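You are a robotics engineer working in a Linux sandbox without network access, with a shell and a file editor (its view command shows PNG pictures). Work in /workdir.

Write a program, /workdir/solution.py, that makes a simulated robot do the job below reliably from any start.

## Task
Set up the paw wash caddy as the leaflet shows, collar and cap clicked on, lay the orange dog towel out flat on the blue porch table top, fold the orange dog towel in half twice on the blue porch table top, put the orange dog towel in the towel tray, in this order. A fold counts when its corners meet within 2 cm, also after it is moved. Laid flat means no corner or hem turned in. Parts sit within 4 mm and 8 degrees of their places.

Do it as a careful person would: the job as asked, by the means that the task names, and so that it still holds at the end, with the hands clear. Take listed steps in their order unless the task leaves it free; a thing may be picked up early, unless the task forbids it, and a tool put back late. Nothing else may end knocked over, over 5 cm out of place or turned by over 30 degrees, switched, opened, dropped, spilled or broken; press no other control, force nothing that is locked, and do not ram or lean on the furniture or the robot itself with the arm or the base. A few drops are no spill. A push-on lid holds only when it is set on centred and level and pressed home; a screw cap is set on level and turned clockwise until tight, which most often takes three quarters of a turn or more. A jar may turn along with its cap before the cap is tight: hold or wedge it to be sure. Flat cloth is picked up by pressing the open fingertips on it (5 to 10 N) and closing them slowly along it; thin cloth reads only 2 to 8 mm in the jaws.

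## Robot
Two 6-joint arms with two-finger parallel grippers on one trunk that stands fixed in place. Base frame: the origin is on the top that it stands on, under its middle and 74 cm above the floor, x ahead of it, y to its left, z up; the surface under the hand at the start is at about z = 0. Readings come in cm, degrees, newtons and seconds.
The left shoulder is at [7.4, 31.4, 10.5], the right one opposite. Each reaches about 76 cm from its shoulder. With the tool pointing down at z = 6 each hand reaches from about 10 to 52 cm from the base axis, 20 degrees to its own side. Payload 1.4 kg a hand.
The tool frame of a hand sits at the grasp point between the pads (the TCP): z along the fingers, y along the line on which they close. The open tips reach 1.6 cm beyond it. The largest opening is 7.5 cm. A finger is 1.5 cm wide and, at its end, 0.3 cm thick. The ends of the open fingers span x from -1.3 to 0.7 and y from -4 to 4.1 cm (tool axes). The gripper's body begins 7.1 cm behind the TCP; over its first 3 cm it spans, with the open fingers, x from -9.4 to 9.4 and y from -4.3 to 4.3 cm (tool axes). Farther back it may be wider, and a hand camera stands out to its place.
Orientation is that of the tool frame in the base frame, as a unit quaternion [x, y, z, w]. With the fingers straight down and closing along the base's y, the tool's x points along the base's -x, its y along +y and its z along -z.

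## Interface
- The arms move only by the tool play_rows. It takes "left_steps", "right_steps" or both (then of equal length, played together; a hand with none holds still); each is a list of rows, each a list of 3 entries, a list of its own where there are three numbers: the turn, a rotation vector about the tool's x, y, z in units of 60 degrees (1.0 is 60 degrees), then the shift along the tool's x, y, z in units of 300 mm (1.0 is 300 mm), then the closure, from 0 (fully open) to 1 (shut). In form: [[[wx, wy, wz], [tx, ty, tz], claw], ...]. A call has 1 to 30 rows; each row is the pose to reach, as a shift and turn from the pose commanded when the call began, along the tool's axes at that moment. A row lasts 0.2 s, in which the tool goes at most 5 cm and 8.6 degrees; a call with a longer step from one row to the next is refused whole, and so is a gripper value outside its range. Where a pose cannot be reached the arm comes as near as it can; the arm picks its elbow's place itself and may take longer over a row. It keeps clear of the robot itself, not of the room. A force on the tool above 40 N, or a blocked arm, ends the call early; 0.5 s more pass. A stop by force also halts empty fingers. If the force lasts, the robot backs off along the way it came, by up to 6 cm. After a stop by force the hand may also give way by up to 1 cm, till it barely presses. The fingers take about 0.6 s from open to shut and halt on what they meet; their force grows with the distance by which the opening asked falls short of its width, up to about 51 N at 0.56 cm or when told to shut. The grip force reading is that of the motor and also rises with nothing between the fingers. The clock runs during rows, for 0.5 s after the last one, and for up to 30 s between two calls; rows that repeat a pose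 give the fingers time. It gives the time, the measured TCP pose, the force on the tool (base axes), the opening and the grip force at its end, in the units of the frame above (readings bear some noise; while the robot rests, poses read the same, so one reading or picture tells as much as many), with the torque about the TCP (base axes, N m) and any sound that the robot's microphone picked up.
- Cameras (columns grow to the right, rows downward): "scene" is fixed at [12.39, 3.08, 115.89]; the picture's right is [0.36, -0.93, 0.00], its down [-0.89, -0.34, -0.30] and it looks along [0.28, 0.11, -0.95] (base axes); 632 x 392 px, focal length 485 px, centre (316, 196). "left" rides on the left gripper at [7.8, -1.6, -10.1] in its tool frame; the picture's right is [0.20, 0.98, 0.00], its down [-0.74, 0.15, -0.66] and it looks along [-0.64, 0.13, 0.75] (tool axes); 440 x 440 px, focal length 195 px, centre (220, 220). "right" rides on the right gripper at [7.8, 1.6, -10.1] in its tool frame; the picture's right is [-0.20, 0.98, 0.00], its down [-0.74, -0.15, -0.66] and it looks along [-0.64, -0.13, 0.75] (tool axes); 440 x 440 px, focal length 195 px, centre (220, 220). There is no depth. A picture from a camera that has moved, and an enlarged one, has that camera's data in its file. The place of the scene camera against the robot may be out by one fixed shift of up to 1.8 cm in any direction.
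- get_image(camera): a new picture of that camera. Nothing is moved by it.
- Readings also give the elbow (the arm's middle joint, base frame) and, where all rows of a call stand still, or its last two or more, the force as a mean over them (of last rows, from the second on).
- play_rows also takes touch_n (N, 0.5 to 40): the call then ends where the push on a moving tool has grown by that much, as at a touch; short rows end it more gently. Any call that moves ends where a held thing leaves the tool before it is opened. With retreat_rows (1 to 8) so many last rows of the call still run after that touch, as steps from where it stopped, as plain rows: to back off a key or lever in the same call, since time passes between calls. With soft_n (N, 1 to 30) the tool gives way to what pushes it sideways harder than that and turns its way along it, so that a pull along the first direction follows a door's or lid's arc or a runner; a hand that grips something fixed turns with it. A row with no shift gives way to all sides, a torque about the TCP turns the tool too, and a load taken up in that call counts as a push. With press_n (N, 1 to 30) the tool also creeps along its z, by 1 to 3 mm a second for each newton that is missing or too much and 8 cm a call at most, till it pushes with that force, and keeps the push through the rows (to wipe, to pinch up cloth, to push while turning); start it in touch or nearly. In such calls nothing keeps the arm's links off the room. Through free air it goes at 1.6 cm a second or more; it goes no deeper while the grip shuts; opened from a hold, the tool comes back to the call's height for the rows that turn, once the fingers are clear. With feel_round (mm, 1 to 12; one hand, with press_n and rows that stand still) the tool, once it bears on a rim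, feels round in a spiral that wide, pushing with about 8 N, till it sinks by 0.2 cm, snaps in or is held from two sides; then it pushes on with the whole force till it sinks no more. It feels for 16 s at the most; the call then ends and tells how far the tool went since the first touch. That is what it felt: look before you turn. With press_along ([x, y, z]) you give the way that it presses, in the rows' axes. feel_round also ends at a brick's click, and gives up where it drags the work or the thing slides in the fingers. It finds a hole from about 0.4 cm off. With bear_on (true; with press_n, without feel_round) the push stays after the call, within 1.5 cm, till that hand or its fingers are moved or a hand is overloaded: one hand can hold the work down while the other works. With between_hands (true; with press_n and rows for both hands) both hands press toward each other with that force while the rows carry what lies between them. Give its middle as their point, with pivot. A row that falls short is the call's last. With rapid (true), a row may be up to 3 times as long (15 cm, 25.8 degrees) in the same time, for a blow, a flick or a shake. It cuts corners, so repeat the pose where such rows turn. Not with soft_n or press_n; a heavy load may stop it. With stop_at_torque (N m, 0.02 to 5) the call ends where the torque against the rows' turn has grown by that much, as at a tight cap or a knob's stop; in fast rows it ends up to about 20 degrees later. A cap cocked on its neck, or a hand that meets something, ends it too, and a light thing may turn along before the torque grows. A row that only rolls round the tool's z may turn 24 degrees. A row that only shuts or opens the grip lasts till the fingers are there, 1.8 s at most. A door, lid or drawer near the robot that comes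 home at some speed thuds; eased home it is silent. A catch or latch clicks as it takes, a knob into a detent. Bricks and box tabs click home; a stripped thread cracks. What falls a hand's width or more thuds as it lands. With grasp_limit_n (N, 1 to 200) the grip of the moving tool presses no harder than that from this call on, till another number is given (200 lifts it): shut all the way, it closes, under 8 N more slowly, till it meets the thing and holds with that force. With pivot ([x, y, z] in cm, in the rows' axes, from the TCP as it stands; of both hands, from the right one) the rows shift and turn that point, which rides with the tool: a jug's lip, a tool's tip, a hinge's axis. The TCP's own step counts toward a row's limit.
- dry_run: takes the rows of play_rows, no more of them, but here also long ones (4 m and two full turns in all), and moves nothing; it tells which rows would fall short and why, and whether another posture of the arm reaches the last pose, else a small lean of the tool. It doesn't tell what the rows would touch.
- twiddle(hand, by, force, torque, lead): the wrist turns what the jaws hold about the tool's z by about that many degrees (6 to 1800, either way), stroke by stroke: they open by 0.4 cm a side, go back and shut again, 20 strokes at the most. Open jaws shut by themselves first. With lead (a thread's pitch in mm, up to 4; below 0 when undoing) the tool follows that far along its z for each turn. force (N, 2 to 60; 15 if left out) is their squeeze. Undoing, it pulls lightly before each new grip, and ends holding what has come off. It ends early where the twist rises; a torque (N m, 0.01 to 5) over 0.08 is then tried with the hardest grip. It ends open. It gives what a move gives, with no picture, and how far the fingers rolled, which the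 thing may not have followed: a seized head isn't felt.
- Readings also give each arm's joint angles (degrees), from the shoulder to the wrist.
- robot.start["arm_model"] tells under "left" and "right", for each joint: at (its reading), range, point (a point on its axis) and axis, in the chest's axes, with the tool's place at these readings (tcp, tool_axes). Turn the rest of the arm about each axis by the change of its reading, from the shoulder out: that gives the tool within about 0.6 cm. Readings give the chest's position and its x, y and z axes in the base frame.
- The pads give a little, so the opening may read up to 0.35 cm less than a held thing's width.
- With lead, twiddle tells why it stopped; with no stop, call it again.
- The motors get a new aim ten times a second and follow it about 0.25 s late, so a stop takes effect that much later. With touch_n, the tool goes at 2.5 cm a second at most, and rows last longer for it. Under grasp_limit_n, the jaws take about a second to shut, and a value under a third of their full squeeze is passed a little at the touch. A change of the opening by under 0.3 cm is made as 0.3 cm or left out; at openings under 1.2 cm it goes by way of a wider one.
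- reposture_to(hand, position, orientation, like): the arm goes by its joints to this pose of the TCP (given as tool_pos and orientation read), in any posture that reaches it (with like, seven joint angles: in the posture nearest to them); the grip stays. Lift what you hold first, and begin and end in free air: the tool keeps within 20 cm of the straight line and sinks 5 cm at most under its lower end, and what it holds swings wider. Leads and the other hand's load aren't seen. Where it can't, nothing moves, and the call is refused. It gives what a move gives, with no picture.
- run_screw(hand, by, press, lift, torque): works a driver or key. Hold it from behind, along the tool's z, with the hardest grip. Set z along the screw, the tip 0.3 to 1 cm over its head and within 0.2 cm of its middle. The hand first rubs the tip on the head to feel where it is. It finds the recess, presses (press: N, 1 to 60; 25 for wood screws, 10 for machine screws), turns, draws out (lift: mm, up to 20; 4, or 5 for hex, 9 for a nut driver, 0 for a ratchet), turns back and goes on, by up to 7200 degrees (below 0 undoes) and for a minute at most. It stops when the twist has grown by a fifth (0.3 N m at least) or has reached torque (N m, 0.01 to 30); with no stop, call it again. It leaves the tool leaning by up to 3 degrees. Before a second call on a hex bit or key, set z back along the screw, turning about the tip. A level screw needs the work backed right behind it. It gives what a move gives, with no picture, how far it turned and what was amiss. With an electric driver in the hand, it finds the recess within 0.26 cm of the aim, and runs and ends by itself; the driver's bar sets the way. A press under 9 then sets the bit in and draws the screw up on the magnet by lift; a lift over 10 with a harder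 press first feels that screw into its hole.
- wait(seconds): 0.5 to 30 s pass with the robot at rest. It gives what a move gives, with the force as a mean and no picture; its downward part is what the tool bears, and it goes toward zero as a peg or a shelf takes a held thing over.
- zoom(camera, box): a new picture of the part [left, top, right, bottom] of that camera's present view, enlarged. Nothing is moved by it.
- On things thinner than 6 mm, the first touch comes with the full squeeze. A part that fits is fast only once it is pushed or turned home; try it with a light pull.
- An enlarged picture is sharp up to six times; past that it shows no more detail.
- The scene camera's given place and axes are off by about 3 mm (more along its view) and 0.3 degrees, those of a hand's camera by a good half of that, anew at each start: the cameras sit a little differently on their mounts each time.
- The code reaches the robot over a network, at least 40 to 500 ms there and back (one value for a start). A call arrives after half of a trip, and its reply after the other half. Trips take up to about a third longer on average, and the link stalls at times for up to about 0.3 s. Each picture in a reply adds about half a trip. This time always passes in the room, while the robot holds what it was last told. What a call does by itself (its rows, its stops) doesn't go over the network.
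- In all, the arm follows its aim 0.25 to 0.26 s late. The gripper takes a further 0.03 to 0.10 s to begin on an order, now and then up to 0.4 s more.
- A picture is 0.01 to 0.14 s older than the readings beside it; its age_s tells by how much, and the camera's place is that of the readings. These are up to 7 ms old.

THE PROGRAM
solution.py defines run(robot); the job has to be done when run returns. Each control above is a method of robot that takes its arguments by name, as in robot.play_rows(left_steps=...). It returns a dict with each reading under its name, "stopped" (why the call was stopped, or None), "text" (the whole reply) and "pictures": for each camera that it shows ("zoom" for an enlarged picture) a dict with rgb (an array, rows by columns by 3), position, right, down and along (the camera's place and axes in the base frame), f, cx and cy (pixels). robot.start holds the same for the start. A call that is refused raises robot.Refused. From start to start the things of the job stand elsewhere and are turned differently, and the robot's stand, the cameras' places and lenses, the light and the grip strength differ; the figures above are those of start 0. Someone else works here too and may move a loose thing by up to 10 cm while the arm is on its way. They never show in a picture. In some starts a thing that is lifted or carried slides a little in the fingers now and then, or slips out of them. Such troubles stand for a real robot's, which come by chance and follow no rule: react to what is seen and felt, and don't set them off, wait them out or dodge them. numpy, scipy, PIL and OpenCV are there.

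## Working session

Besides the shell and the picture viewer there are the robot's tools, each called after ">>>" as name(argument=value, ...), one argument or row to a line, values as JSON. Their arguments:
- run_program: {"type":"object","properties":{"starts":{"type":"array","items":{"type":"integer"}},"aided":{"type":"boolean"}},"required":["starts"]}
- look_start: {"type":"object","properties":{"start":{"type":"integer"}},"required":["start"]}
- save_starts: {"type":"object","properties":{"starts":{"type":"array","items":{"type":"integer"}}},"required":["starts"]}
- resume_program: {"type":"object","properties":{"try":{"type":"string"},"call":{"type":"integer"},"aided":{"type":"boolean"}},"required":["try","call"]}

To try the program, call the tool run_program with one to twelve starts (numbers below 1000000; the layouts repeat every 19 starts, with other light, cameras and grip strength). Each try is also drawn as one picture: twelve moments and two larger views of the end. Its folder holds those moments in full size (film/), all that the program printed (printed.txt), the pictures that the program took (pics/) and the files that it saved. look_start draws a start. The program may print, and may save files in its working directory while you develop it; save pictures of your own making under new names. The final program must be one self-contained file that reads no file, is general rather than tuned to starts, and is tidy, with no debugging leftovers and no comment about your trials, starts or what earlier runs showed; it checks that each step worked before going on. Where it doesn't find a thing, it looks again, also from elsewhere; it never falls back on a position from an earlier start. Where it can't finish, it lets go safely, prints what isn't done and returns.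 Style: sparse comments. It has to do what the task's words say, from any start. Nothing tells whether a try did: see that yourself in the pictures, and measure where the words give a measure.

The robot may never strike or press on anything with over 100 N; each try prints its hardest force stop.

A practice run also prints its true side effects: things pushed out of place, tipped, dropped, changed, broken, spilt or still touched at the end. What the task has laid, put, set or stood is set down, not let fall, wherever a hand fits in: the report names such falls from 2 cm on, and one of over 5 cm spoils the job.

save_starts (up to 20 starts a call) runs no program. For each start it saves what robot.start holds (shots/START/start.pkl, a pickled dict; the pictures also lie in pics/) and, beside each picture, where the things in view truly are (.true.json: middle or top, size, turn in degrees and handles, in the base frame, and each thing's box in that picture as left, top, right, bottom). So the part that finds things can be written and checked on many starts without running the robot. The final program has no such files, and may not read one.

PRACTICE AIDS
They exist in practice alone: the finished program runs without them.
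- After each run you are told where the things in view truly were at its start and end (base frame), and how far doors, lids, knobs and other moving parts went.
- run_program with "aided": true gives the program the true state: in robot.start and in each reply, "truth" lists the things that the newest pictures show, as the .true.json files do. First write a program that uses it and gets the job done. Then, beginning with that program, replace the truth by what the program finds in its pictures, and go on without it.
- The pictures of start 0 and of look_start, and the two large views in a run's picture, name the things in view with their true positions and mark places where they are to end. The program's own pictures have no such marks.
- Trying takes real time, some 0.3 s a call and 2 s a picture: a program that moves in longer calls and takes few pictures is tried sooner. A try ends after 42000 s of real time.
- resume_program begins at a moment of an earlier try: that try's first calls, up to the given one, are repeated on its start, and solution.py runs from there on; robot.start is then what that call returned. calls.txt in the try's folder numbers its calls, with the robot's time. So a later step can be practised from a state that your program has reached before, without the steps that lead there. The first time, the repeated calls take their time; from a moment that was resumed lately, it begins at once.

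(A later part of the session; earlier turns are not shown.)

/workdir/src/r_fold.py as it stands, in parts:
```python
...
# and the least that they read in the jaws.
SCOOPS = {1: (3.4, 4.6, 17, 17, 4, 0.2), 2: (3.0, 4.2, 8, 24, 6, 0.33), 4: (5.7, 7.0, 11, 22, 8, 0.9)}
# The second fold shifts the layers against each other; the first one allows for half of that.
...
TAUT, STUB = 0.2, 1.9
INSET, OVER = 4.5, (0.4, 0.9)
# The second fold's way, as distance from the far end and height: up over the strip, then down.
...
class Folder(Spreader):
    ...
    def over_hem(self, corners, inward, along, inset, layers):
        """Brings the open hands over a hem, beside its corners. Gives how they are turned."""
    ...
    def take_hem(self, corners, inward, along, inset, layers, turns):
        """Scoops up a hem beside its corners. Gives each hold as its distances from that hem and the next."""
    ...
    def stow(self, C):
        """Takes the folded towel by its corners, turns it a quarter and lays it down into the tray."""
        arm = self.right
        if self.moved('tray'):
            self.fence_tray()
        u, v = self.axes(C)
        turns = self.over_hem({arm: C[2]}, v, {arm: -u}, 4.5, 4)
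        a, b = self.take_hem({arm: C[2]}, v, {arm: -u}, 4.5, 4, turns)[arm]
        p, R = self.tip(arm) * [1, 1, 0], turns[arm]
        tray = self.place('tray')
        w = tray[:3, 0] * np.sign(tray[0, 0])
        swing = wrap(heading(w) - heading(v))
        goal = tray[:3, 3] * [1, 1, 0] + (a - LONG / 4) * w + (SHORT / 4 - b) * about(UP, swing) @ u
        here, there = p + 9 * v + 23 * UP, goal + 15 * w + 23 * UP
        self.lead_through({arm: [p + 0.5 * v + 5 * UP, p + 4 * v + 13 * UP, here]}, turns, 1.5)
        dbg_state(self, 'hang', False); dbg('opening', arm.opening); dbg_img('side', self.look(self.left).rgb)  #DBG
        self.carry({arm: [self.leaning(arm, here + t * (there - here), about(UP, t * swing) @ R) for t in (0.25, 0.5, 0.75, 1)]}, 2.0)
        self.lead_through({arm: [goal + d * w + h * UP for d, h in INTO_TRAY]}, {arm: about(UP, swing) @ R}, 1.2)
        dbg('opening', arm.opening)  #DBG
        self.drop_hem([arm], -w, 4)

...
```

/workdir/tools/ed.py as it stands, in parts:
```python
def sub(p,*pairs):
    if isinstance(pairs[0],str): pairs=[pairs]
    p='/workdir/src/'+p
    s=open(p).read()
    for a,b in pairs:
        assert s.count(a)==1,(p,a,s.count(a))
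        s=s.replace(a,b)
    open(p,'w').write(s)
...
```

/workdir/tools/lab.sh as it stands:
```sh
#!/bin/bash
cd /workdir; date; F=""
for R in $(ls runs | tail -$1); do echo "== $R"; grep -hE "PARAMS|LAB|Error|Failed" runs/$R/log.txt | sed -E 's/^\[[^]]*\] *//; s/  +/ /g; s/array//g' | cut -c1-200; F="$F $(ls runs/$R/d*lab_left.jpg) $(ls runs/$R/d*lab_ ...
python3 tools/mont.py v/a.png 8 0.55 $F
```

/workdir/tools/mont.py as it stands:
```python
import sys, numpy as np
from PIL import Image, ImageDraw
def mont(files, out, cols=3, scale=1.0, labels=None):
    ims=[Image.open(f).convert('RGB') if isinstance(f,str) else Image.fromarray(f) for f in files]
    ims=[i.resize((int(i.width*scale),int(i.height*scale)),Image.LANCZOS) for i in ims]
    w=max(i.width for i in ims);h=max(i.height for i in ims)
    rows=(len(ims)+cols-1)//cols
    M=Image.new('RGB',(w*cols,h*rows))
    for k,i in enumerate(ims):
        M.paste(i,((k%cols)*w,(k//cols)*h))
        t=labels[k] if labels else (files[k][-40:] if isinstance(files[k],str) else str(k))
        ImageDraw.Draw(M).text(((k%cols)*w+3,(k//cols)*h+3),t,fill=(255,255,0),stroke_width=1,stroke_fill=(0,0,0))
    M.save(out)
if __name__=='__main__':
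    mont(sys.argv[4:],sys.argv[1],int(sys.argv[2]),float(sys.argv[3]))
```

```bash
cd /workdir; tools/lab.sh 2; sed -n 58,135p src/r_fold.py
```

```text
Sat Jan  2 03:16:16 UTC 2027
== 071_start109
PARAMS {'lab': (2.6, 3.8, 7, 7, 5, 1.2)}
LAB est-true [-0.52 -0.26] [-0.72 -0.59]
LAB [-1.5 0.18 2.18 0.6 ] [-0.1 0.4] 3.7 [-1.36 0.11 2.34 0.51] [0. 0.3] 3.73
LAB [-1.44 0.2 1.66 0.52] [-0.7 0.4] 3.12 [-1.27 0.11 1.88 0.42] [-0.5 0.3] 3.17
LAB [-1.39 0.2 1.22 0.43] [-1.1 0.4] 2.62 [-1.02 0.1 1.49 0.32] [-0.9 0.3] 2.52
LAB [-0.47 0.21 1.29 0.39] [-0.5 0.4] 1.77 [-0.09 0.12 1.65 0.29] [-0.3 0.3] 1.75
LAB [0.16 0.28 1.3 0.4 ] [0. 0.5] 1.15 [0.48 0.13 1.82 0.27] [0.2 0.3] 1.35
LAB [0.61 0.33 1.5 0.42] [0.5 0.5] 0.9 [1.03 0.35 1.71 0.42] [0.7 0.6] 0.68
LAB [0.66 0.35 1.51 0.43] [0.6 0.6] 0.85 [1.55 0.36 1.82 0.39] [1.2 1.4] 0.28
LAB grip 0.28 0.28
LAB up (([-0.07, 1.17, 0.09]), 0.28) (([-0.08, -0.28, 0.9 ]), 0.25)
== 072_start109
PARAMS {'lab': (3.2, 4.4, 6, 6, 5, 3.4)}
LAB est-true [-0.43 -0.25] [-0.78 -0.5 ]
LAB [-1.64 0.16 2.74 0.59] [0. 0.5] 4.4 [-1.32 0.09 3.11 0.51] [0. 0.3] 4.45
LAB [-1.55 0.17 2.19 0.48] [-0.7 0.6] 3.75 [-1.15 0.1 2.54 0.41] [-0.6 0.3] 3.7
LAB [-0.97 0.16 1.92 0.41] [-0.9 0.7] 2.9 [-0.63 0.09 2.28 0.34] [-0.9 0.3] 2.92
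LAB [-0.11 0.19 2. 0.38] [-0.5 1. ] 2.12 [0.38 0.11 2.52 0.3 ] [-0.2 0.3] 2.15
LAB [0.7 0.25 2.04 0.38] [0.1 1.4] 1.35 [1.2 0.17 2.63 0.31] [0.3 0.4] 1.43
LAB [1.71 0.43 2.11 0.47] [1.6 2.1] 0.4 [1.98 0.35 2.68 0.42] [1.2 1.9] 0.7
LAB [1.79 0.37 2.17 0.41] [1.7 2. ] 0.38 [2.38 0.3 2.66 0.33] [1.8 2. ] 0.28
LAB grip 0.38 0.28
LAB up (([-0.12, 2.11, 1.5 ]), 0.38) (([-0.21, -2.16, 1.55]), 0.25)
        grasps = {arm: (c + depth * inward + inset * along[arm], turns[arm], -inward) for arm, c in corners.items()}
        self.carry({arm: [self.finger_pose(grasp, 1.5 + layers * LAYER, span)] for arm, grasp in grasps.items()}, 2.0)
        pressed = self.pinch(grasps, span, force, 0.3 * layers, last - first, least)
        holds = {arm: np.array([inward, along[arm]]) @ (pressed[arm] - corners[arm]) for arm in corners}
        dbg('holds', *holds.values())  #DBG
        self.snap('shut', corners)  #DBG
        dbg_state(self, 'shut', False)  #DBG
        return holds

    def drop_hem(self, arms, way, layers):
        """Lets a held hem fall that way; the fingers leave the cloth before the hand moves aside."""
        span, turns = min(OPEN, SCOOPS[layers][1] + 0.6), {arm: arm.pose()[:3, :3] for arm in arms}
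        self.snap('down', arms)  #DBG
        dbg_state(self, 'down', False)  #DBG
        self.play({arm: [arm.aim] * 2 for arm in arms}, {arm: 1 - (0.8 + 0.4 * layers) / OPEN for arm in arms})
        self.glide({arm: [self.leaning(arm, self.tip(arm) + d * way + z * UP, turns[arm]) for d, z in ((0.3, 0.7), (span / 2, 1.5))]
                    for arm in arms}, 0.8, span * vec(0.5, 0.7, 0.85, 1))
        self.lead_through({arm: [self.tip(arm) + z * UP for z in (3, 8)] for arm in arms}, turns, 2.0)

    def place_tips(self, goals, turns, speed=1.0):
        """Brings the tips to these points and makes up for what they fall short."""
        aims = dict(goals)
        for attempt in range(2):
            self.lead_through({arm: [p] for arm, p in aims.items()}, turns, speed)
            off = {arm: goals[arm] - self.tip(arm) for arm in goals}
            dbg('placed', *off.values())  #DBG
            if max(np.linalg.norm(d[:2]) for d in off.values()) < 0.3:
                break
            aims = {arm: aims[arm] + 0.6 * np.clip(off[arm], -1, 1) for arm in goals}

    @staticmethod
    def axes(C):
        """The ways from the near side to the far one, and from the right end to the left one."""
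        v = unit(C[0] + C[1] - C[2] - C[3])
        return np.cross(v, UP), v

    def fold_across(self, C):
        """Lifts the near hem till the far one has slid within easy reach, and lays it on that. Gives the corners aimed at."""
        left, right = self.arms
        u, v = self.axes(C)
        along = {arm: -arm.out * v for arm in self.arms}
        turns = self.over_hem({left: C[0], right: C[3]}, u, along, 2.4, 1)
        holds = self.take_hem({left: C[0], right: C[3]}, u, along, 2.4, 1, turns)
        half = (np.linalg.norm(C[0] - C[3]) - holds[left][1] - holds[right][1]) / 2 + TAUT
        middle = (self.tip(left) + self.tip(right)) / 2 * [1, 1, 0]
        anchor = self.home - 2 * ALONG
        stops = [middle + 3 * UP, anchor + 17.5 * UP, anchor + 13 * UP]
        self.lead_through({arm: [c + arm.out * half * v for c in stops] for arm in self.arms}, turns, 2.0)
        far = {arm: anchor + 16 * u + arm.out * LONG / 2 * v for arm in self.arms}

        def look(slack):
            for arm in self.arms:
                far[arm] = self.refine(arm, far[arm], -u, along[arm], 1, slack)

        def arc(arm, angle):
            """The tips' place on the way round the crease, from 90 degrees over it to 0 on the far hem."""
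            radius, t = SHORT / 2 - STUB, np.radians(angle)
            return (far[arm] + (radius * np.cos(t) - SHORT / 2) * u + (holds[arm][1] - TAUT) * along[arm]
                    + (radius * np.sin(t) + 0.8) * UP - STAGGER * v)

        look(6.0)
        self.lead_through({arm: [arc(arm, t) for t in (90, 75, 60, 45)] for arm in self.arms}, turns, 1.5)
        look(2.5)
        turns = {arm: about(v, SCOOPS[1][2] + 10) @ turns[arm] for arm in self.arms}
        self.lead_through({arm: [arc(arm, t) for t in (30, 15)] for arm in self.arms}, turns, 1.5)
        look(1.5)
        self.place_tips({arm: arc(arm, 0) + 0.3 * UP for arm in self.arms}, turns)
        self.drop_hem(self.arms, u, 1)
        return far[left], far[right] - STAGGER * v

    def fold_along(self, C):
        """Draws the strip to the left till the left hand reaches its right end, and lays the left end on that.
        Gives the corner aimed at."""
        arm = self.left
        u, v = self.axes(C)
        turns = self.over_hem({arm: C[1]}, -v, {arm: -u}, INSET, 2)
        a, b = self.take_hem({arm: C[1]}, -v, {arm: -u}, INSET, 2, turns)[arm]
        start, slide = self.tip(arm) * [1, 1, 0], max(2.5, -3 - C[2, 1])
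```

View /workdir/v/a.png

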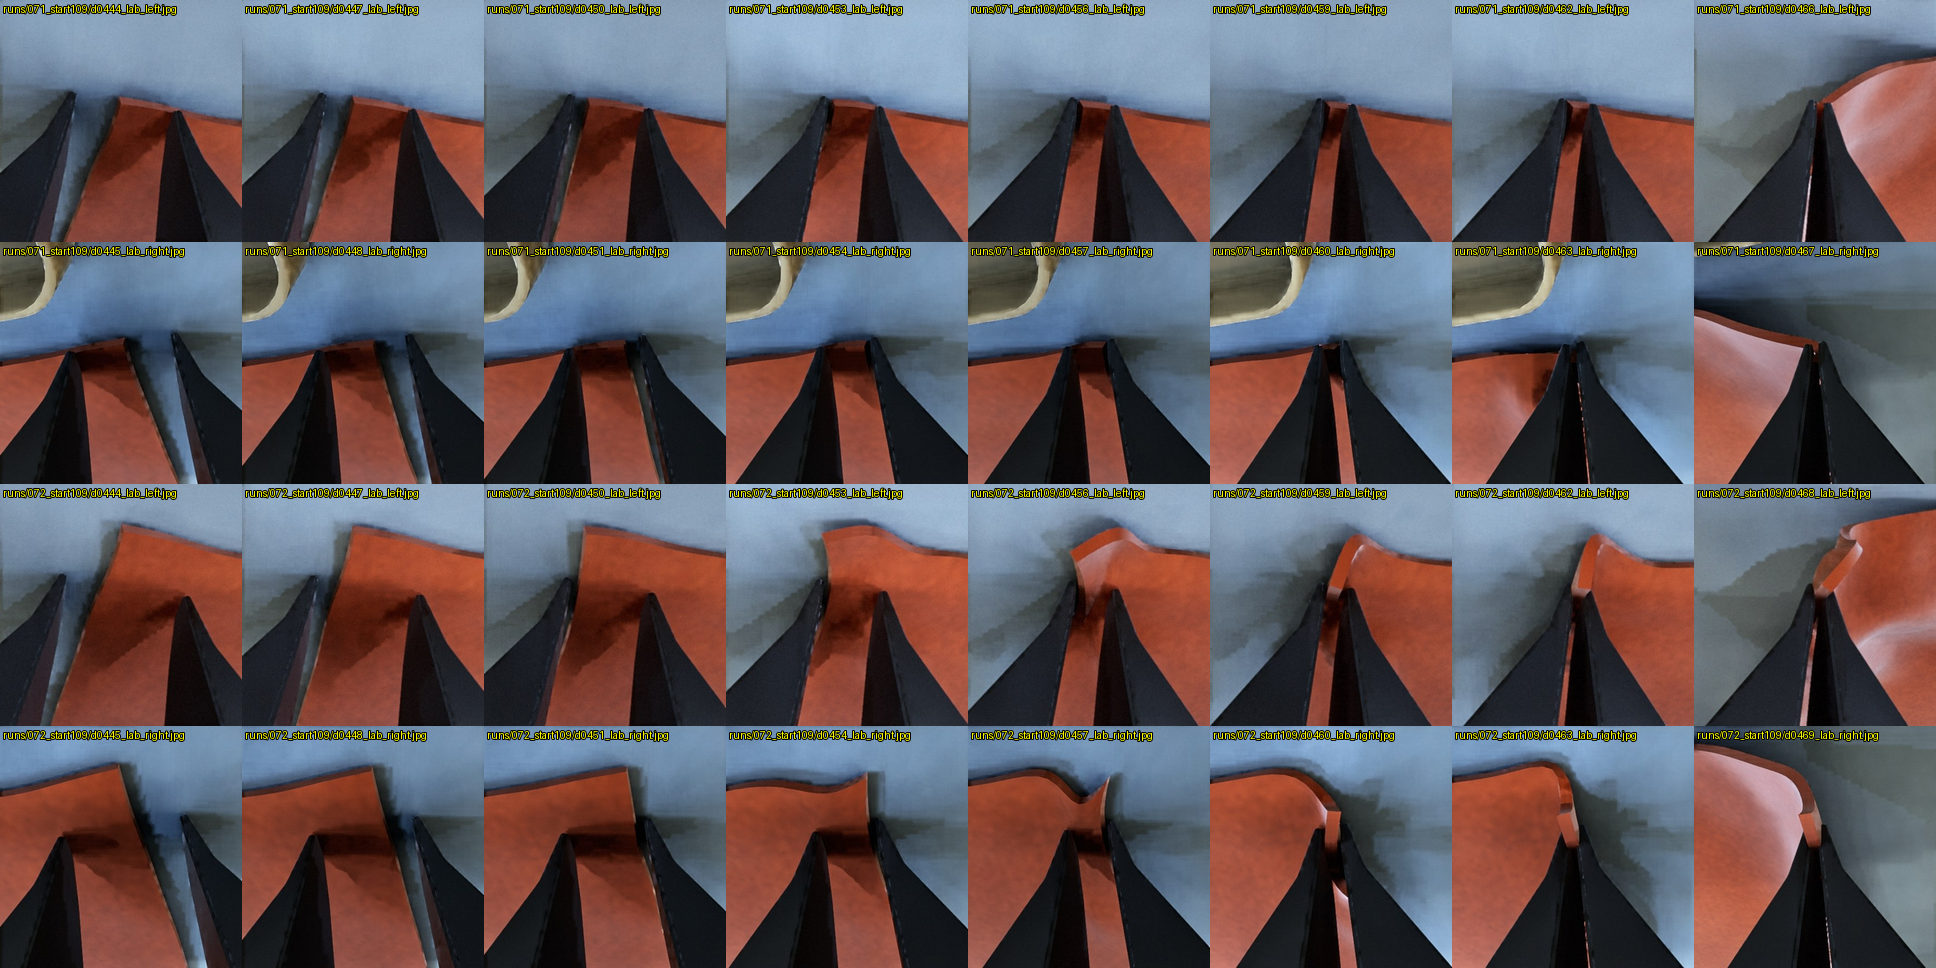

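```bash
cd /workdir; sed -n 135,150p src/r_fold.py; cat tools/ed.py; cat tools/q.sh; cat src/dbg.py; cat tools/folds.py
```

```text
        start, slide = self.tip(arm) * [1, 1, 0], max(2.5, -3 - C[2, 1])
        inward = min(0.0, self.outline('caddy')[:, 0].min() - 4.5 - C[1, 0]) * ALONG
        self.lead_through({arm: [start + 2 * v + 2 * UP, start + slide * v + inward + 3 * UP]}, turns, 2.0)
        guess = C[2] + slide * v
        end = self.sight_corner(None, guess, v, -u, 2, 6)
        if end is None:
            self.look_down_on(self.right, guess)
            end = self.sight_corner(self.right, guess, v, -u, 2, 6)
            self.park([self.right], TOWEL_AREA)
        if end is None:
            raise Failed('the end of the towel is not where it was')
        dbg_state(self, 'drag', False)  #DBG
        line = (self.tip(arm) - end + b * u) * [1, 1, 0]
        dbg('a', a, 'a_eff', LONG + STAGGER - np.linalg.norm(line), 'b', b, arm.opening)  #DBG
        turns = {arm: about(UP, heading(line) - heading(v)) @ turns[arm]}
        u, v = np.cross(unit(line), UP), unit(line)
def sub(p,*pairs):
    if isinstance(pairs[0],str): pairs=[pairs]
    p='/workdir/src/'+p
    s=open(p).read()
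    for a,b in pairs:
        assert s.count(a)==1,(p,a,s.count(a))
        s=s.replace(a,b)
    open(p,'w').write(s)
def cut(p,start,end,new):
    p='/workdir/src/'+p
    s=open(p).read()
    assert s.count(start)==1,(start,s.count(start))
    a=s.index(start); b=s.index(end,a) if end else len(s)
    open(p,'w').write(s[:a]+new+s[b:])
#!/bin/bash
# q.sh N: short summary of the last N runs + montage
cd /workdir; date; F=""
for R in $(ls runs | tail -$1); do echo "== $R"; grep -hE "${2:-PARAMS|grip|a_eff|A-B|FAILED|reply|TOWEL quarter|folded}" runs/$R/log.txt | sed 's/^\[[^]]*\] *//' | cut -c1-200; F="$F $(ls runs/$R/d*.jpg | grep -E "${3:-shut|down|towel_quarter}")"; done
python3 tools/mont.py v/a.png ${4:-6} ${5:-0.5} $F
import pickle, os, json, time as _time
_LOG = open('log.txt', 'w')
_STATE = {'n': 0, 'truth': {}, 't0': _time.time(), 'time': 0}
np.set_printoptions(suppress=True, linewidth=200, precision=2)


def dbg(*a):
    print(f"[{_STATE['n']} t={_STATE['time']:.0f} r={_time.time()-_STATE['t0']:.0f}]", *a, file=_LOG, flush=True)


def dbg_call(body, name, args, reply):
    _STATE['n'] += 1
    _STATE['time'] = reply.get('time', _STATE['time'])
    for t in reply.get('truth', []) or []:
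        _STATE['truth'][t['name']] = t
    _STATE['reply'] = reply
    if 'left_moment' in reply:
        _STATE.setdefault('trace', []).append((_STATE['n'], name, [(a.aim.copy(), a.q.copy(), a.force.copy(), np.array(reply[a.side + '_moment']), a.opening) for a in body.arms]))
    known = ('stopped', 'text', 'time', 'truth', 'pictures', 'taken', 'chest position', 'chest axes')
    known += ('stops so far',)
    extra = {k: v for k, v in reply.items() if k not in known and not k.startswith(('left_', 'right_')) and 'joints allow' not in k and 'times; it has' not in k}
    if reply.get('stopped') or extra:
        dbg('   reply', name, reply.get('stopped'), extra)


def truth(name):
    for k, t in _STATE['truth'].items():
        if name in k:
            return t


def dbg_img(name, img):
    cv2.imwrite(f"d{_STATE['n']:04d}_{name}.jpg", np.ascontiguousarray(img[..., ::-1]), [cv2.IMWRITE_JPEG_QUALITY, 88])


def dbg_save(name, obj):
    pickle.dump(obj, open(f"d{_STATE['n']:04d}_{name}.pkl", 'wb'))


def _register():
    import sys, types
    m = types.ModuleType('<run_path>')
    m.__dict__.update({k: v for k, v in globals().items() if isinstance(v, type)})
    sys.modules['<run_path>'] = m


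def dbg_keep(w, name):
    _register()
    robot, w.robot = w.robot, None
    pickle.dump((w, _STATE['n'], _STATE['truth']), open(f"ck_{name}_{_STATE['n']}.pkl", 'wb'))
    w.robot = robot


def dbg_resume(robot, path, cls=None):
    _register()
    w, _STATE['n'], _STATE['truth'] = pickle.load(open('/workdir/runs/' + path, 'rb'))
    w.robot = robot
    if hasattr(w.survey, 'caddies'):
        w.survey.places = w.survey.__dict__.pop('caddies')
        w.marks, w.index = {'caddy': Caddy(w.filled), 'tray': Tray()}, {'caddy': len(w.survey.places) - 1}
    if cls:
        w.__class__ = cls
    return w


def dbg_part(name, view, items):
    im = np.ascontiguousarray(view.rgb).copy()
    for part, T in items:
        P = (part.edges if hasattr(part, 'edges') else part.outline)(apply(inv(T), view.eye))[0]
        for u in view.project(apply(T, P)):
            cv2.circle(im, (int(round(u[0] * 4)), int(round(u[1] * 4))), 3, (255, 255, 0), -1, cv2.LINE_AA, 2)
    dbg_img(name, im)


def tilt(T):
    return np.degrees(turn_of(T[:3, :3]))[:2] if abs(T[2, 2]) < 0 else np.degrees(np.arcsin(T[:2, 2]))


def dbg_off(w, name, T):
    t, c = truth({'balm': 'balm stick'}.get(name, name)), truth('caddy')
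    if t is None or c is None:
        return None
    return apply(inv(w.caddy), apply(T, PARTS[name].height / 2 * UP)) - (np.array(t['centre']) - np.array(c['centre']) * [1, 1, 0])


def dbg_towel(w, name='', box=None):
    v = w.look(None, box if box is not None else grid((18, 60), (-26, 22), 6, 2.0), 0)
    dbg_img('towel_' + name, v.rgb)
    t = truth('dog towel')
    if t:
        c = np.array(t['own_corners'])
        dbg('towel', name, c.tolist(), 'open', t['lies_open'], 'top', t['top_z'], 'sides', np.linalg.norm(c - np.roll(c, 1, 0), axis=1))
    return v


def dbg_corners():
    return np.array(truth('dog towel')['own_corners']) * [1, 1, 0] + [.35, .4, 0]


AREA = np.array([(x, y, 2.0) for x in range(22, 59, 6) for y in range(-26, 23, 6)])


def dbg_sheet(w, s, e):
    X = s.X[::2, ::2][int(26/.3):int(90/.3), int(3/.3):int(50/.3)]
    im = np.ascontiguousarray(sample(e.view.rgb, e.view.project(X + 0.3 * UP)))
    px = lambda p: tuple(((p - X[0, 0])[:2] / .3).round().astype(int).tolist())
    for p, k in zip(s.rim[::3], s.sure[::3]):
        if not k:
            cv2.circle(im, px(p), 1, (0, 0, 255), -1)
    for p, a, pl in s.tips():
        cv2.circle(im, px(p), 3, (0, 255, 0), 1)
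    dbg_img('sheet', im.transpose(1, 0, 2)[::-1, ::-1])
    t = truth('dog towel')
    if t:
        dbg('towel', np.array(t['own_corners']).tolist(), 'open', t['lies_open'], 'top', t['top_z'])


def dbg_auto(robot, cls):
    import glob
    best = []
    for f in glob.glob('/workdir/runs/*/ck_*.pkl'):
        n = f[:-4].split('_')[-1]
        try:
            times = dict(l.split()[:2] for l in open(os.path.dirname(f) + '/calls.txt') if l[0].isdigit())
            best.append((round(abs(float(times[n]) - robot.start['time']), 1), -os.path.getmtime(f), f))
        except Exception:
            pass
    d, _, f = min(best)
    w = dbg_resume(robot, f[len('/workdir/runs/'):], cls)
    _STATE['from'] = os.path.basename(f).split('_')[1]
    dbg('resumed', f[len('/workdir/runs/'):], d)
    return w


def dbg_state(w, name, pic=True):
    if pic:
        dbg_img('towel_' + name, w.look(None, grid((20, 54), (-46, 38), 6, 2.0) if name.startswith('tray') else grid((20, 46), (-24, 36), 6, 2.0), 0).rgb)
    t = truth('dog towel')
    if t:
        c = np.array(t['own_corners'])
        dbg('TOWEL', name, c.tolist(), 'top', t['top_z'])
        if name[:4] in ('half', 'quar', 'tray'):
            d = c[:, :2]
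            dbg('   A-B', d[0] - d[1], 'D-C', d[3] - d[2], *(('B-C', d[1] - d[2], 'A-D', d[0] - d[3], 'max', np.linalg.norm(d[:, None] - d, axis=2).max().round(2)) if name[:4] != 'half' else ()))


def dbg_corner(view, sheet, seen, z, arm):
    im = np.ascontiguousarray(view.rgb).copy()
    for u in view.project(sheet.rim[sheet.sure][::2] + z * UP):
        cv2.circle(im, (int(u[0]), int(u[1])), 1, (255, 255, 0), -1)
    if seen is not None:
        u = view.project(seen + z * UP)
        cv2.circle(im, (int(u[0]), int(u[1])), 6, (0, 255, 0), 1)
    dbg_img('corner_' + (arm.side if arm else 'scene'), im)
import sys,re,glob,ast,numpy as np
np.set_printoptions(suppress=True,precision=1,floatmode='fixed',linewidth=200,sign=' ')
pat=sys.argv[1]; verbose=len(sys.argv)>2
for R in sorted(glob.glob(f'/workdir/runs/{pat}*')):
    order=None; print('==',R.split('/')[-1])
    for l in open(R+'/log.txt'):
        n=(l[1:].split() or [""])[0]
        m=re.search(r'TOWEL (\w+) (\[\[.*\]\])',l)
        if m:
            c=np.array(ast.literal_eval(m.group(2))); st=m.group(1)
            if st=='flat':
                mid=c.mean(0); order=[int(np.argmax((c-mid)[:,:2]@d)) for d in ([-1,1],[1,1],[1,-1],[-1,-1])]; stage=0
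                continue
            if order is None: continue
            A,B,C,D=c[order][:,:2]
            if st=='half': stage=1
            if stage==0 and not verbose: continue
            if st in('shut','drag','down','again') and not verbose: continue
            P=np.array([A,B,C,D]); mx=np.linalg.norm(P[:,None]-P,axis=2).max()
            print(f'{n:>5} {st:8}','A-B',A-B,'D-C',D-C,*(('A-C',A-C,'B-C',B-C,'max %.2f'%mx) if mx<12 else ()))
        elif order is not None and re.search(r'true\?|FAILED the (corner|towel slip)' if not verbose else r'true\?|FAILED|\] grip|a_eff',l):
            print('        ',re.sub(r'(\d\.\d\d)\d+',r'\1',l.split('] ',1)[1].strip())[:120])
        if 'flat?' in l: order=None
```

```bash
cd /workdir
python3 - <<'E'
import sys; sys.path.insert(0,'tools')
from ed import *
sub('r_fold.py',
("SCOOPS = {1: (3.4, 4.6, 17, 17, 4, 0.2),","SCOOPS = {1: (3.3, 4.5, 6, 6, 5, 0.2),"),
("self.over_hem({left: C[0], right: C[3]}, u, along, 2.4, 1)","self.over_hem({left: C[0], right: C[3]}, u, along, INSETS[1], 1)"),
("self.take_hem({left: C[0], right: C[3]}, u, along, 2.4, 1, turns)","self.take_hem({left: C[0], right: C[3]}, u, along, INSETS[1], 1, turns)"),
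("INSET, OVER = 4.5, (0.4, 0.9)","INSETS, OVER = {1: 3.4, 2: 4.5, 4: 4.5}, (0.4, 0.9)"),
("{arm: -u}, INSET, 2)","{arm: -u}, INSETS[2], 2)"),
("{arm: -u}, INSET, 2, turns)","{arm: -u}, INSETS[2], 2, turns)"),
("{arm: -u}, 4.5, 4)","{arm: -u}, INSETS[4], 4)"),
("{arm: -u}, 4.5, 4, turns)","{arm: -u}, INSETS[4], 4, turns)"))
E
cat /tmp/lib.py /tmp/main.py > /tmp/exp.py; python3 tools/build.py /tmp/exp.py; printf 'peek=1\n' > /tmp/queue.txt
```

```text
2813 lines
```

>>> resume_program(
  try="062_start109",
  call=431,
  aided=true,
)

```text
start 109: the program ran to its end; ended at 842 s after 90 calls; force stops 0; side effects: none; picture: runs/073_start109/film.png
truly, at the start (base frame, cm): paw washer middle [35.6, 12.6, 4.1], turned 131.0 degrees; paw soap middle [24.9, 20.2, 5.0], turned 24.0 degrees; paw balm stick middle [31.7, 34.7, 3.8], turned 56.0 degrees; mud brush middle [27.9, 42.5, 3.5], turned 9.0 degrees; bristle liner middle [31.2, 25.2, 4.5], turned -180.0 degrees; splash collar middle [38.6, 48.0, 1.4], turned 14.0 degrees; balm cap middle [36.8, 21.0, 1.1], turned -3.0 degrees; orange dog towel middle [40.8, -1.5, 2.4], its own corners [[45.6, -3.1, 0.3], [50.4, 7.3, 0.3], [44.4, 0.3, 6.7], [34.9, -17.8, 2.0]], 24% lying open; blue porch table top top [57.5, 0.0, 0.0], turned -180.0 degrees; tray top [40.0, -35.0, 0.4], turned -90.0 degrees; towel tray middle [40.0, -35.0, 1.5], turned -90.0 degrees; paw wash caddy middle [50.0, 29.5, 1.5], turned -90.0 degrees
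truly, at the end (base frame, cm): paw washer middle [53.4, 32.8, 4.6], turned 156.0 degrees; paw soap middle [54.5, 25.2, 5.5], turned 16.0 degrees; paw balm stick middle [46.2, 25.1, 4.3], turned 41.0 degrees; mud brush middle [45.6, 32.6, 4.0], turned -27.0 degrees; bristle liner middle [53.4, 32.8, 5.4], turned 176.0 degrees; splash collar middle [53.4, 32.8, 8.9], turned 29.0 degrees; balm cap middle [46.2, 25.1, 7.5], turned 7.0 degrees; orange dog towel middle [41.8, -35.3, 1.8], its own corners [[30.2, -40.7, 1.3], [32.1, -38.3, 3.2], [32.9, -39.9, 0.7], [30.3, -40.5, 0.7]], 28% lying open; blue porch table top top [57.5, 0.0, 0.0], turned -180.0 degrees; tray top [40.0, -35.0, 0.4], turned -90.0 degrees; paw wash caddy middle [50.3, 29.5, 1.5], turned -89.0 degrees; towel tray middle [40.0, -35.0, 1.5], turned -90.0 degrees
```

```bash
cd /workdir; python3 tools/folds.py 073 v; tools/q.sh 1 'holds|placed' 'shut|down|towel_|side' 6 0.6
```

```text
== 073_start109
         grip 0.45 0.38
  447 shut     A-B [-24.0   0.4] D-C [-25.5   1.0]
  459 down     A-B [-2.7 -1.5] D-C [-1.5  0.1]
  466 half     A-B [ 4.5 -1.5] D-C [-0.3 -1.0]
         true? 2 [ 4.08 -1.72] [-0.9  -0.35] beyond 4.43 ledge 1.05
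         grip 0.4
  475 shut     A-B [ 4.3  0.9] D-C [-0.3 -1.0]
  477 drag     A-B [ 4.2 -2.2] D-C [-0.3 -1.0]
         a 2.77 a_eff 3.66 b 4.94 0.33
  484 down     A-B [ 3.3 -1.8] D-C [-0.1 -1.1] A-C [ 0.3  0.3] B-C [-3.0  2.1] max 4.32
  491 quarter  A-B [ 3.4 -1.6] D-C [ 0.1 -1.2] A-C [ 0.5 -1.8] B-C [-2.9 -0.2] max 3.76
         true? 4 [ 1.05 -0.54] beyond 1.18 ledge 3.75
         grip 1.02
  505 shut     A-B [ 3.5 -0.9] D-C [ 0.7  0.3] A-C [ 1.7  0.7] B-C [-1.8  1.6] max 3.61
  506 hang     A-B [ 3.7 -0.5] D-C [ 1.1  1.0] A-C [ 1.9  1.3] B-C [-1.8  1.8] max 3.73
  510 down     A-B [-0.4 -3.1] D-C [ 0.8 -0.9] A-C [ 1.7 -1.7] B-C [ 2.1  1.4] max 3.13
  521 tray     A-B [-1.9 -2.4] D-C [-2.6 -0.6] A-C [-2.7 -0.8] B-C [-0.8  1.6] max 3.06
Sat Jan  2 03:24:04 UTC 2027
== 073_start109
holds [2.89 3.17] [3.08 3.31]
placed [ 0.2   0.1  -0.32] [-0.03 -0.03 -0.05]
holds [2.77 4.94]
placed [-0.13 -0.22 -0.48]
holds [5.57 4.57]
```

View /workdir/v/a.png

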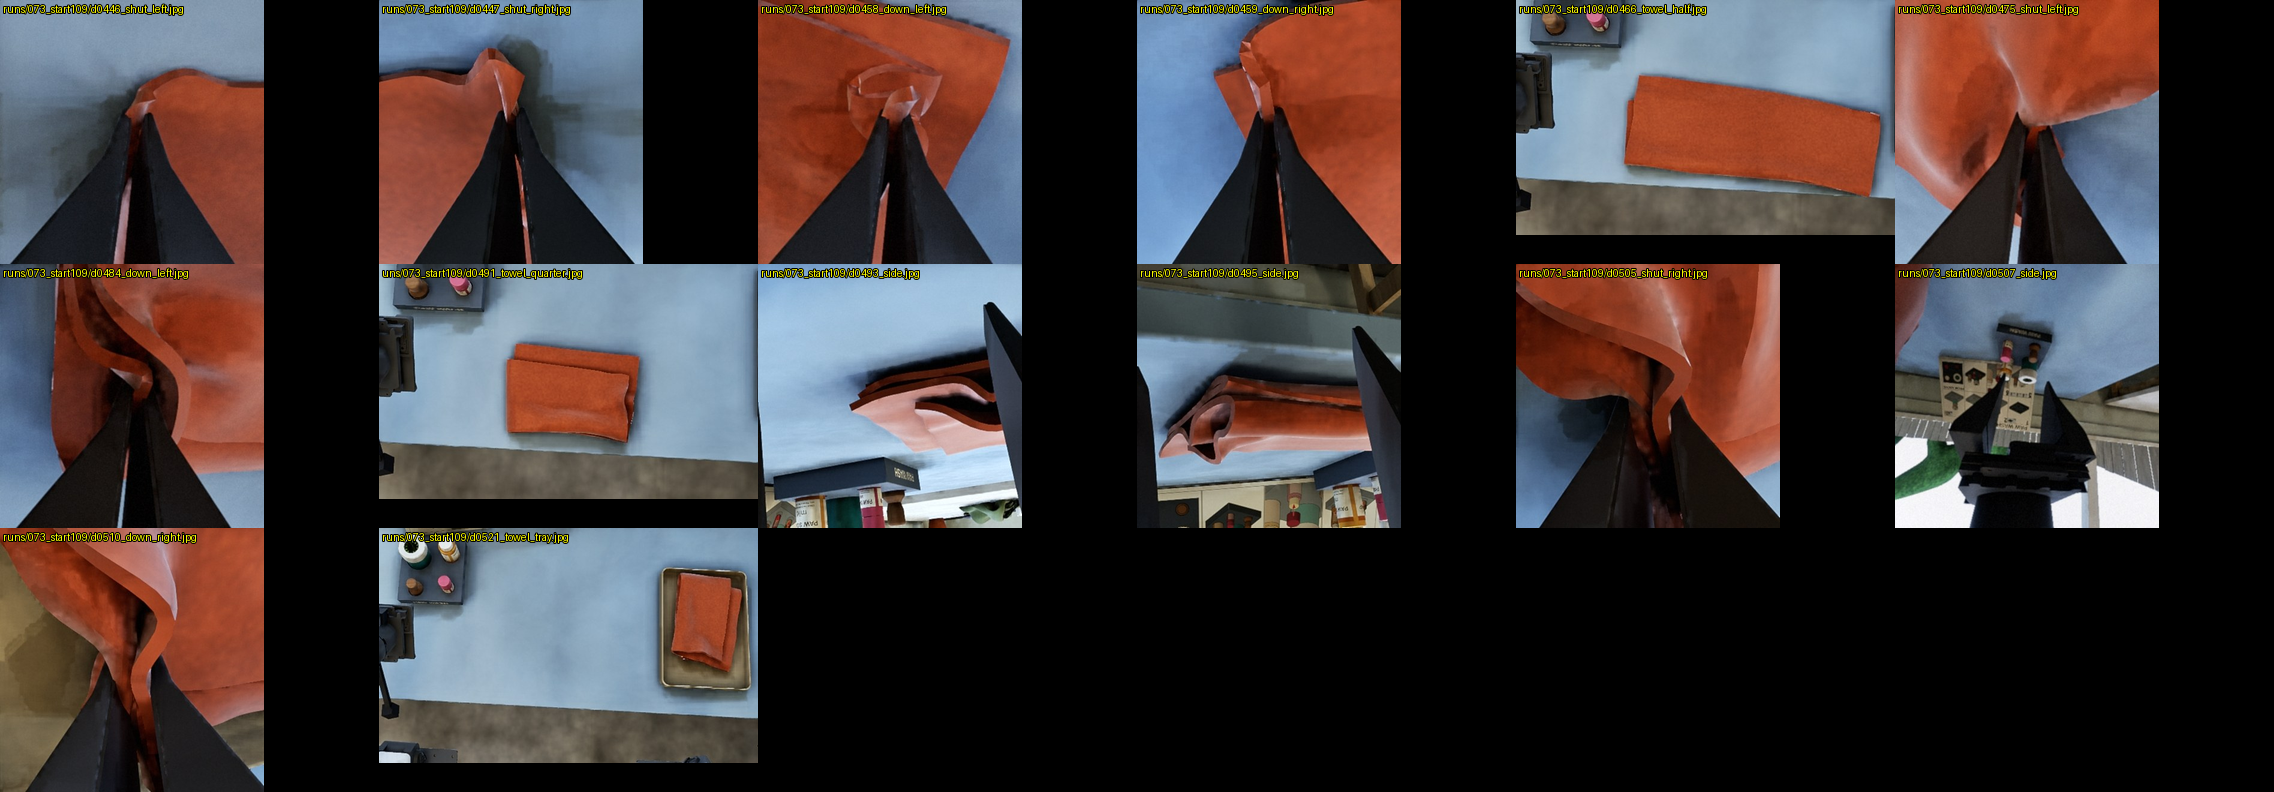

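```bash
cd /workdir; sed 's/^\[[^]]*\] *//' runs/073_start109/log.txt | head -40 | cut -c1-200; ls runs/073_start109/
```

```text
resumed 062_start109/ck_flat_431.pkl 0.0
PARAMS {'peek': 1}
travel left [30. 30. 22.] height None room 10.8 2.0
travel right [ 27.75 -40.14  22.  ] height None room 10.8 2.0
towel [[27.2, 19.4, 0.5], [53.2, 17.9, 0.3], [52.8, -21.8, 0.3], [25.5, -22.1, 0.3]] open 0.98 top 1.3
TOWEL flat [[27.2, 19.4, 0.5], [53.2, 17.9, 0.3], [52.8, -21.8, 0.3], [25.5, -22.1, 0.3]] top 1.3
travel left [28.38 16.39 10.59] height None room 3.3 2.0
travel right [ 26.74 -18.84  10.59] height None room 3.3 2.0
corner left [27.59 19.52] [-0.5   0.09] tip [28.09 16.41  2.02]
corner right [ 25.76 -21.91] [-0.61 -0.27] tip [ 26.53 -18.8    2.14]
pressed [-0.4   0.25  0.61 13.1 ] [-0.23 -0.08  0.57 11.1 ]
shut [-1.07  0.29  0.38  0.45 30.  ] [-1.15 -0.24  0.29  0.38 10.9 ]
grip 0.45 0.38
holds [2.89 3.17] [3.08 3.31]
TOWEL shut [[29.3, 18.5, 1.6], [53.3, 18.1, 0.3], [52.2, -22.3, 0.3], [26.7, -21.3, 0.4]] top 1.7
corner left [37.4  18.82] [-2.75  1.  ] tip [21.4  16.15 12.68]
corner right [ 36.08 -22.56] [-1.09  1.25] tip [ 20.32 -18.72  12.91]
corner left [34.65 19.82] [-0.06 -0.  ] tip [29.09 15.74  8.75]
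corner right [ 34.99 -21.31] [-0.09  0.21] tip [ 29.51 -19.08   8.91]
corner left [34.59 19.82] [-0.25  0.24] tip [32.34 15.83  3.75]
corner right [ 34.91 -21.11] [-0.17  0.15] tip [ 32.75 -19.12   3.77]
placed [ 0.2   0.1  -0.32] [-0.03 -0.03 -0.05]
TOWEL down [[32.5, 17.8, 2.5], [35.2, 19.3, 0.7], [34.5, -21.2, 0.3], [33.0, -21.1, 1.7]] top 3.7
travel left [30. 30. 22.] height None room 7.2 2.0
travel right [ 23. -30.  22.] height None room 6.8 2.0
towel [[38.3, 18.3, 0.3], [33.8, 19.8, 0.6], [33.6, -21.2, 0.4], [33.3, -22.2, 1.9]] open 0.53 top 2.1
TOWEL half [[38.3, 18.3, 0.3], [33.8, 19.8, 0.6], [33.6, -21.2, 0.4], [33.3, -22.2, 1.9]] top 2.1
A-B [ 4.5 -1.5] D-C [-0.3 -1. ]
folded? [[23.5, 19.5], [38.4, 18.3], [33.8, -22.5], [20.2, -20.8]] [-0.97  1.34 -0.29  0.03] 1.069 ledge 1.1
true? 2 [ 4.08 -1.72] [-0.9  -0.35] beyond 4.43 ledge 1.05
travel left [33.36 18.14 10.64] height None room 3.1 2.0
corner left [38.42 18.34] [-0.98 -0.25] tip [33.45 18.06  6.54]
pressed [-0.42  0.27  0.96 14.  ]
shut [-0.08  0.16  0.67  0.42 30.2 ]
grip 0.4
holds [2.77 4.94]
TOWEL shut [[37.7, 17.7, 1.1], [33.4, 16.8, 0.3], [33.8, -21.0, 0.4], [33.5, -22.0, 1.9]] top 2.4
corner None [35.68 -3.09] [-0.43 -1.17] tip None
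TOWEL drag [[39.7, 35.6, 3.9], [35.5, 37.8, 1.2], [35.1, -2.9, 0.4], [34.8, -3.9, 2.0]] top 4.4
a 2.772202173784236 a_eff 3.6625594594701028 b 4.943879211912579 0.33
calls.txt
ck_half_466.pkl
ck_quarter_491.pkl
d0434_sheet.jpg
d0438_corner_left.jpg
d0440_corner_right.jpg
d0446_shut_left.jpg
d0447_shut_right.jpg
d0449_corner_left.jpg
d0450_corner_right.jpg
d0452_corner_left.jpg
d0453_corner_right.jpg
d0455_corner_left.jpg
d0456_corner_right.jpg
d0458_down_left.jpg
d0459_down_right.jpg
d0465_sheet.jpg
d0466_towel_half.jpg
d0469_corner_left.jpg
d0475_shut_left.jpg
d0477_corner_scene.jpg
d0479_corner_left.jpg
d0481_corner_left.jpg
d0484_down_left.jpg
d0490_sheet.jpg
d0491_towel_quarter.jpg
d0493_side.jpg
d0495_side.jpg
d0499_corner_right.jpg
d0505_shut_right.jpg
d0507_side.jpg
d0510_down_right.jpg
d0520_sheet.jpg
d0521_towel_tray.jpg
film
film.png
log.txt
pics
printed.txt
solution.py
```

```bash
cd /workdir; R=runs/073_start109; python3 tools/mont.py v/a.png 5 0.9 $R/d0438_corner_left.jpg $R/d0446_shut_left.jpg $R/d0449_corner_left.jpg $R/d0455_corner_left.jpg $R/d0458_down_left.jpg $R/d0440_corner_right.jpg $R/d0447_shut_right.jpg $R/d0450_corner_right.jpg $R/d0456_corner_right.jpg $R/d0459_down_right.jpg; ls $R/film; sed -n 430,466p $R/calls.txt | cut -c1-150
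```

```text
00_685s.png
01_685s.png
02_722s.png
03_722s.png
04_762s.png
05_762s.png
06_803s.png
07_803s.png
08_835s.png
09_835s.png
10_842s.png
11_842s.png
430 685.3 s zoom
431 685.8 s zoom
432 687.3 s play_rows
433 688.3 s play_rows
434 688.5 s zoom
435 693.2 s play_rows
436 698.0 s play_rows
437 699.5 s play_rows
438 699.7 s zoom
439 700.2 s get_image
440 700.5 s zoom
441 701.6 s play_rows
442 702.9 s play_rows
443 704.2 s play_rows
444 712.0 s play_rows
445 713.3 s play_rows
446 713.6 s zoom
447 713.9 s zoom
448 717.6 s play_rows
449 717.9 s zoom
450 718.3 s zoom
451 721.3 s play_rows
452 721.5 s zoom
453 722.0 s zoom
454 724.5 s play_rows
455 724.7 s zoom
456 725.1 s zoom
457 726.9 s play_rows
458 727.1 s zoom
459 727.5 s zoom
460 733.6 s play_rows
461 735.1 s play_rows
462 736.9 s play_rows
463 741.1 s play_rows
464 745.1 s play_rows
465 745.3 s zoom
466 745.8 s zoom
```

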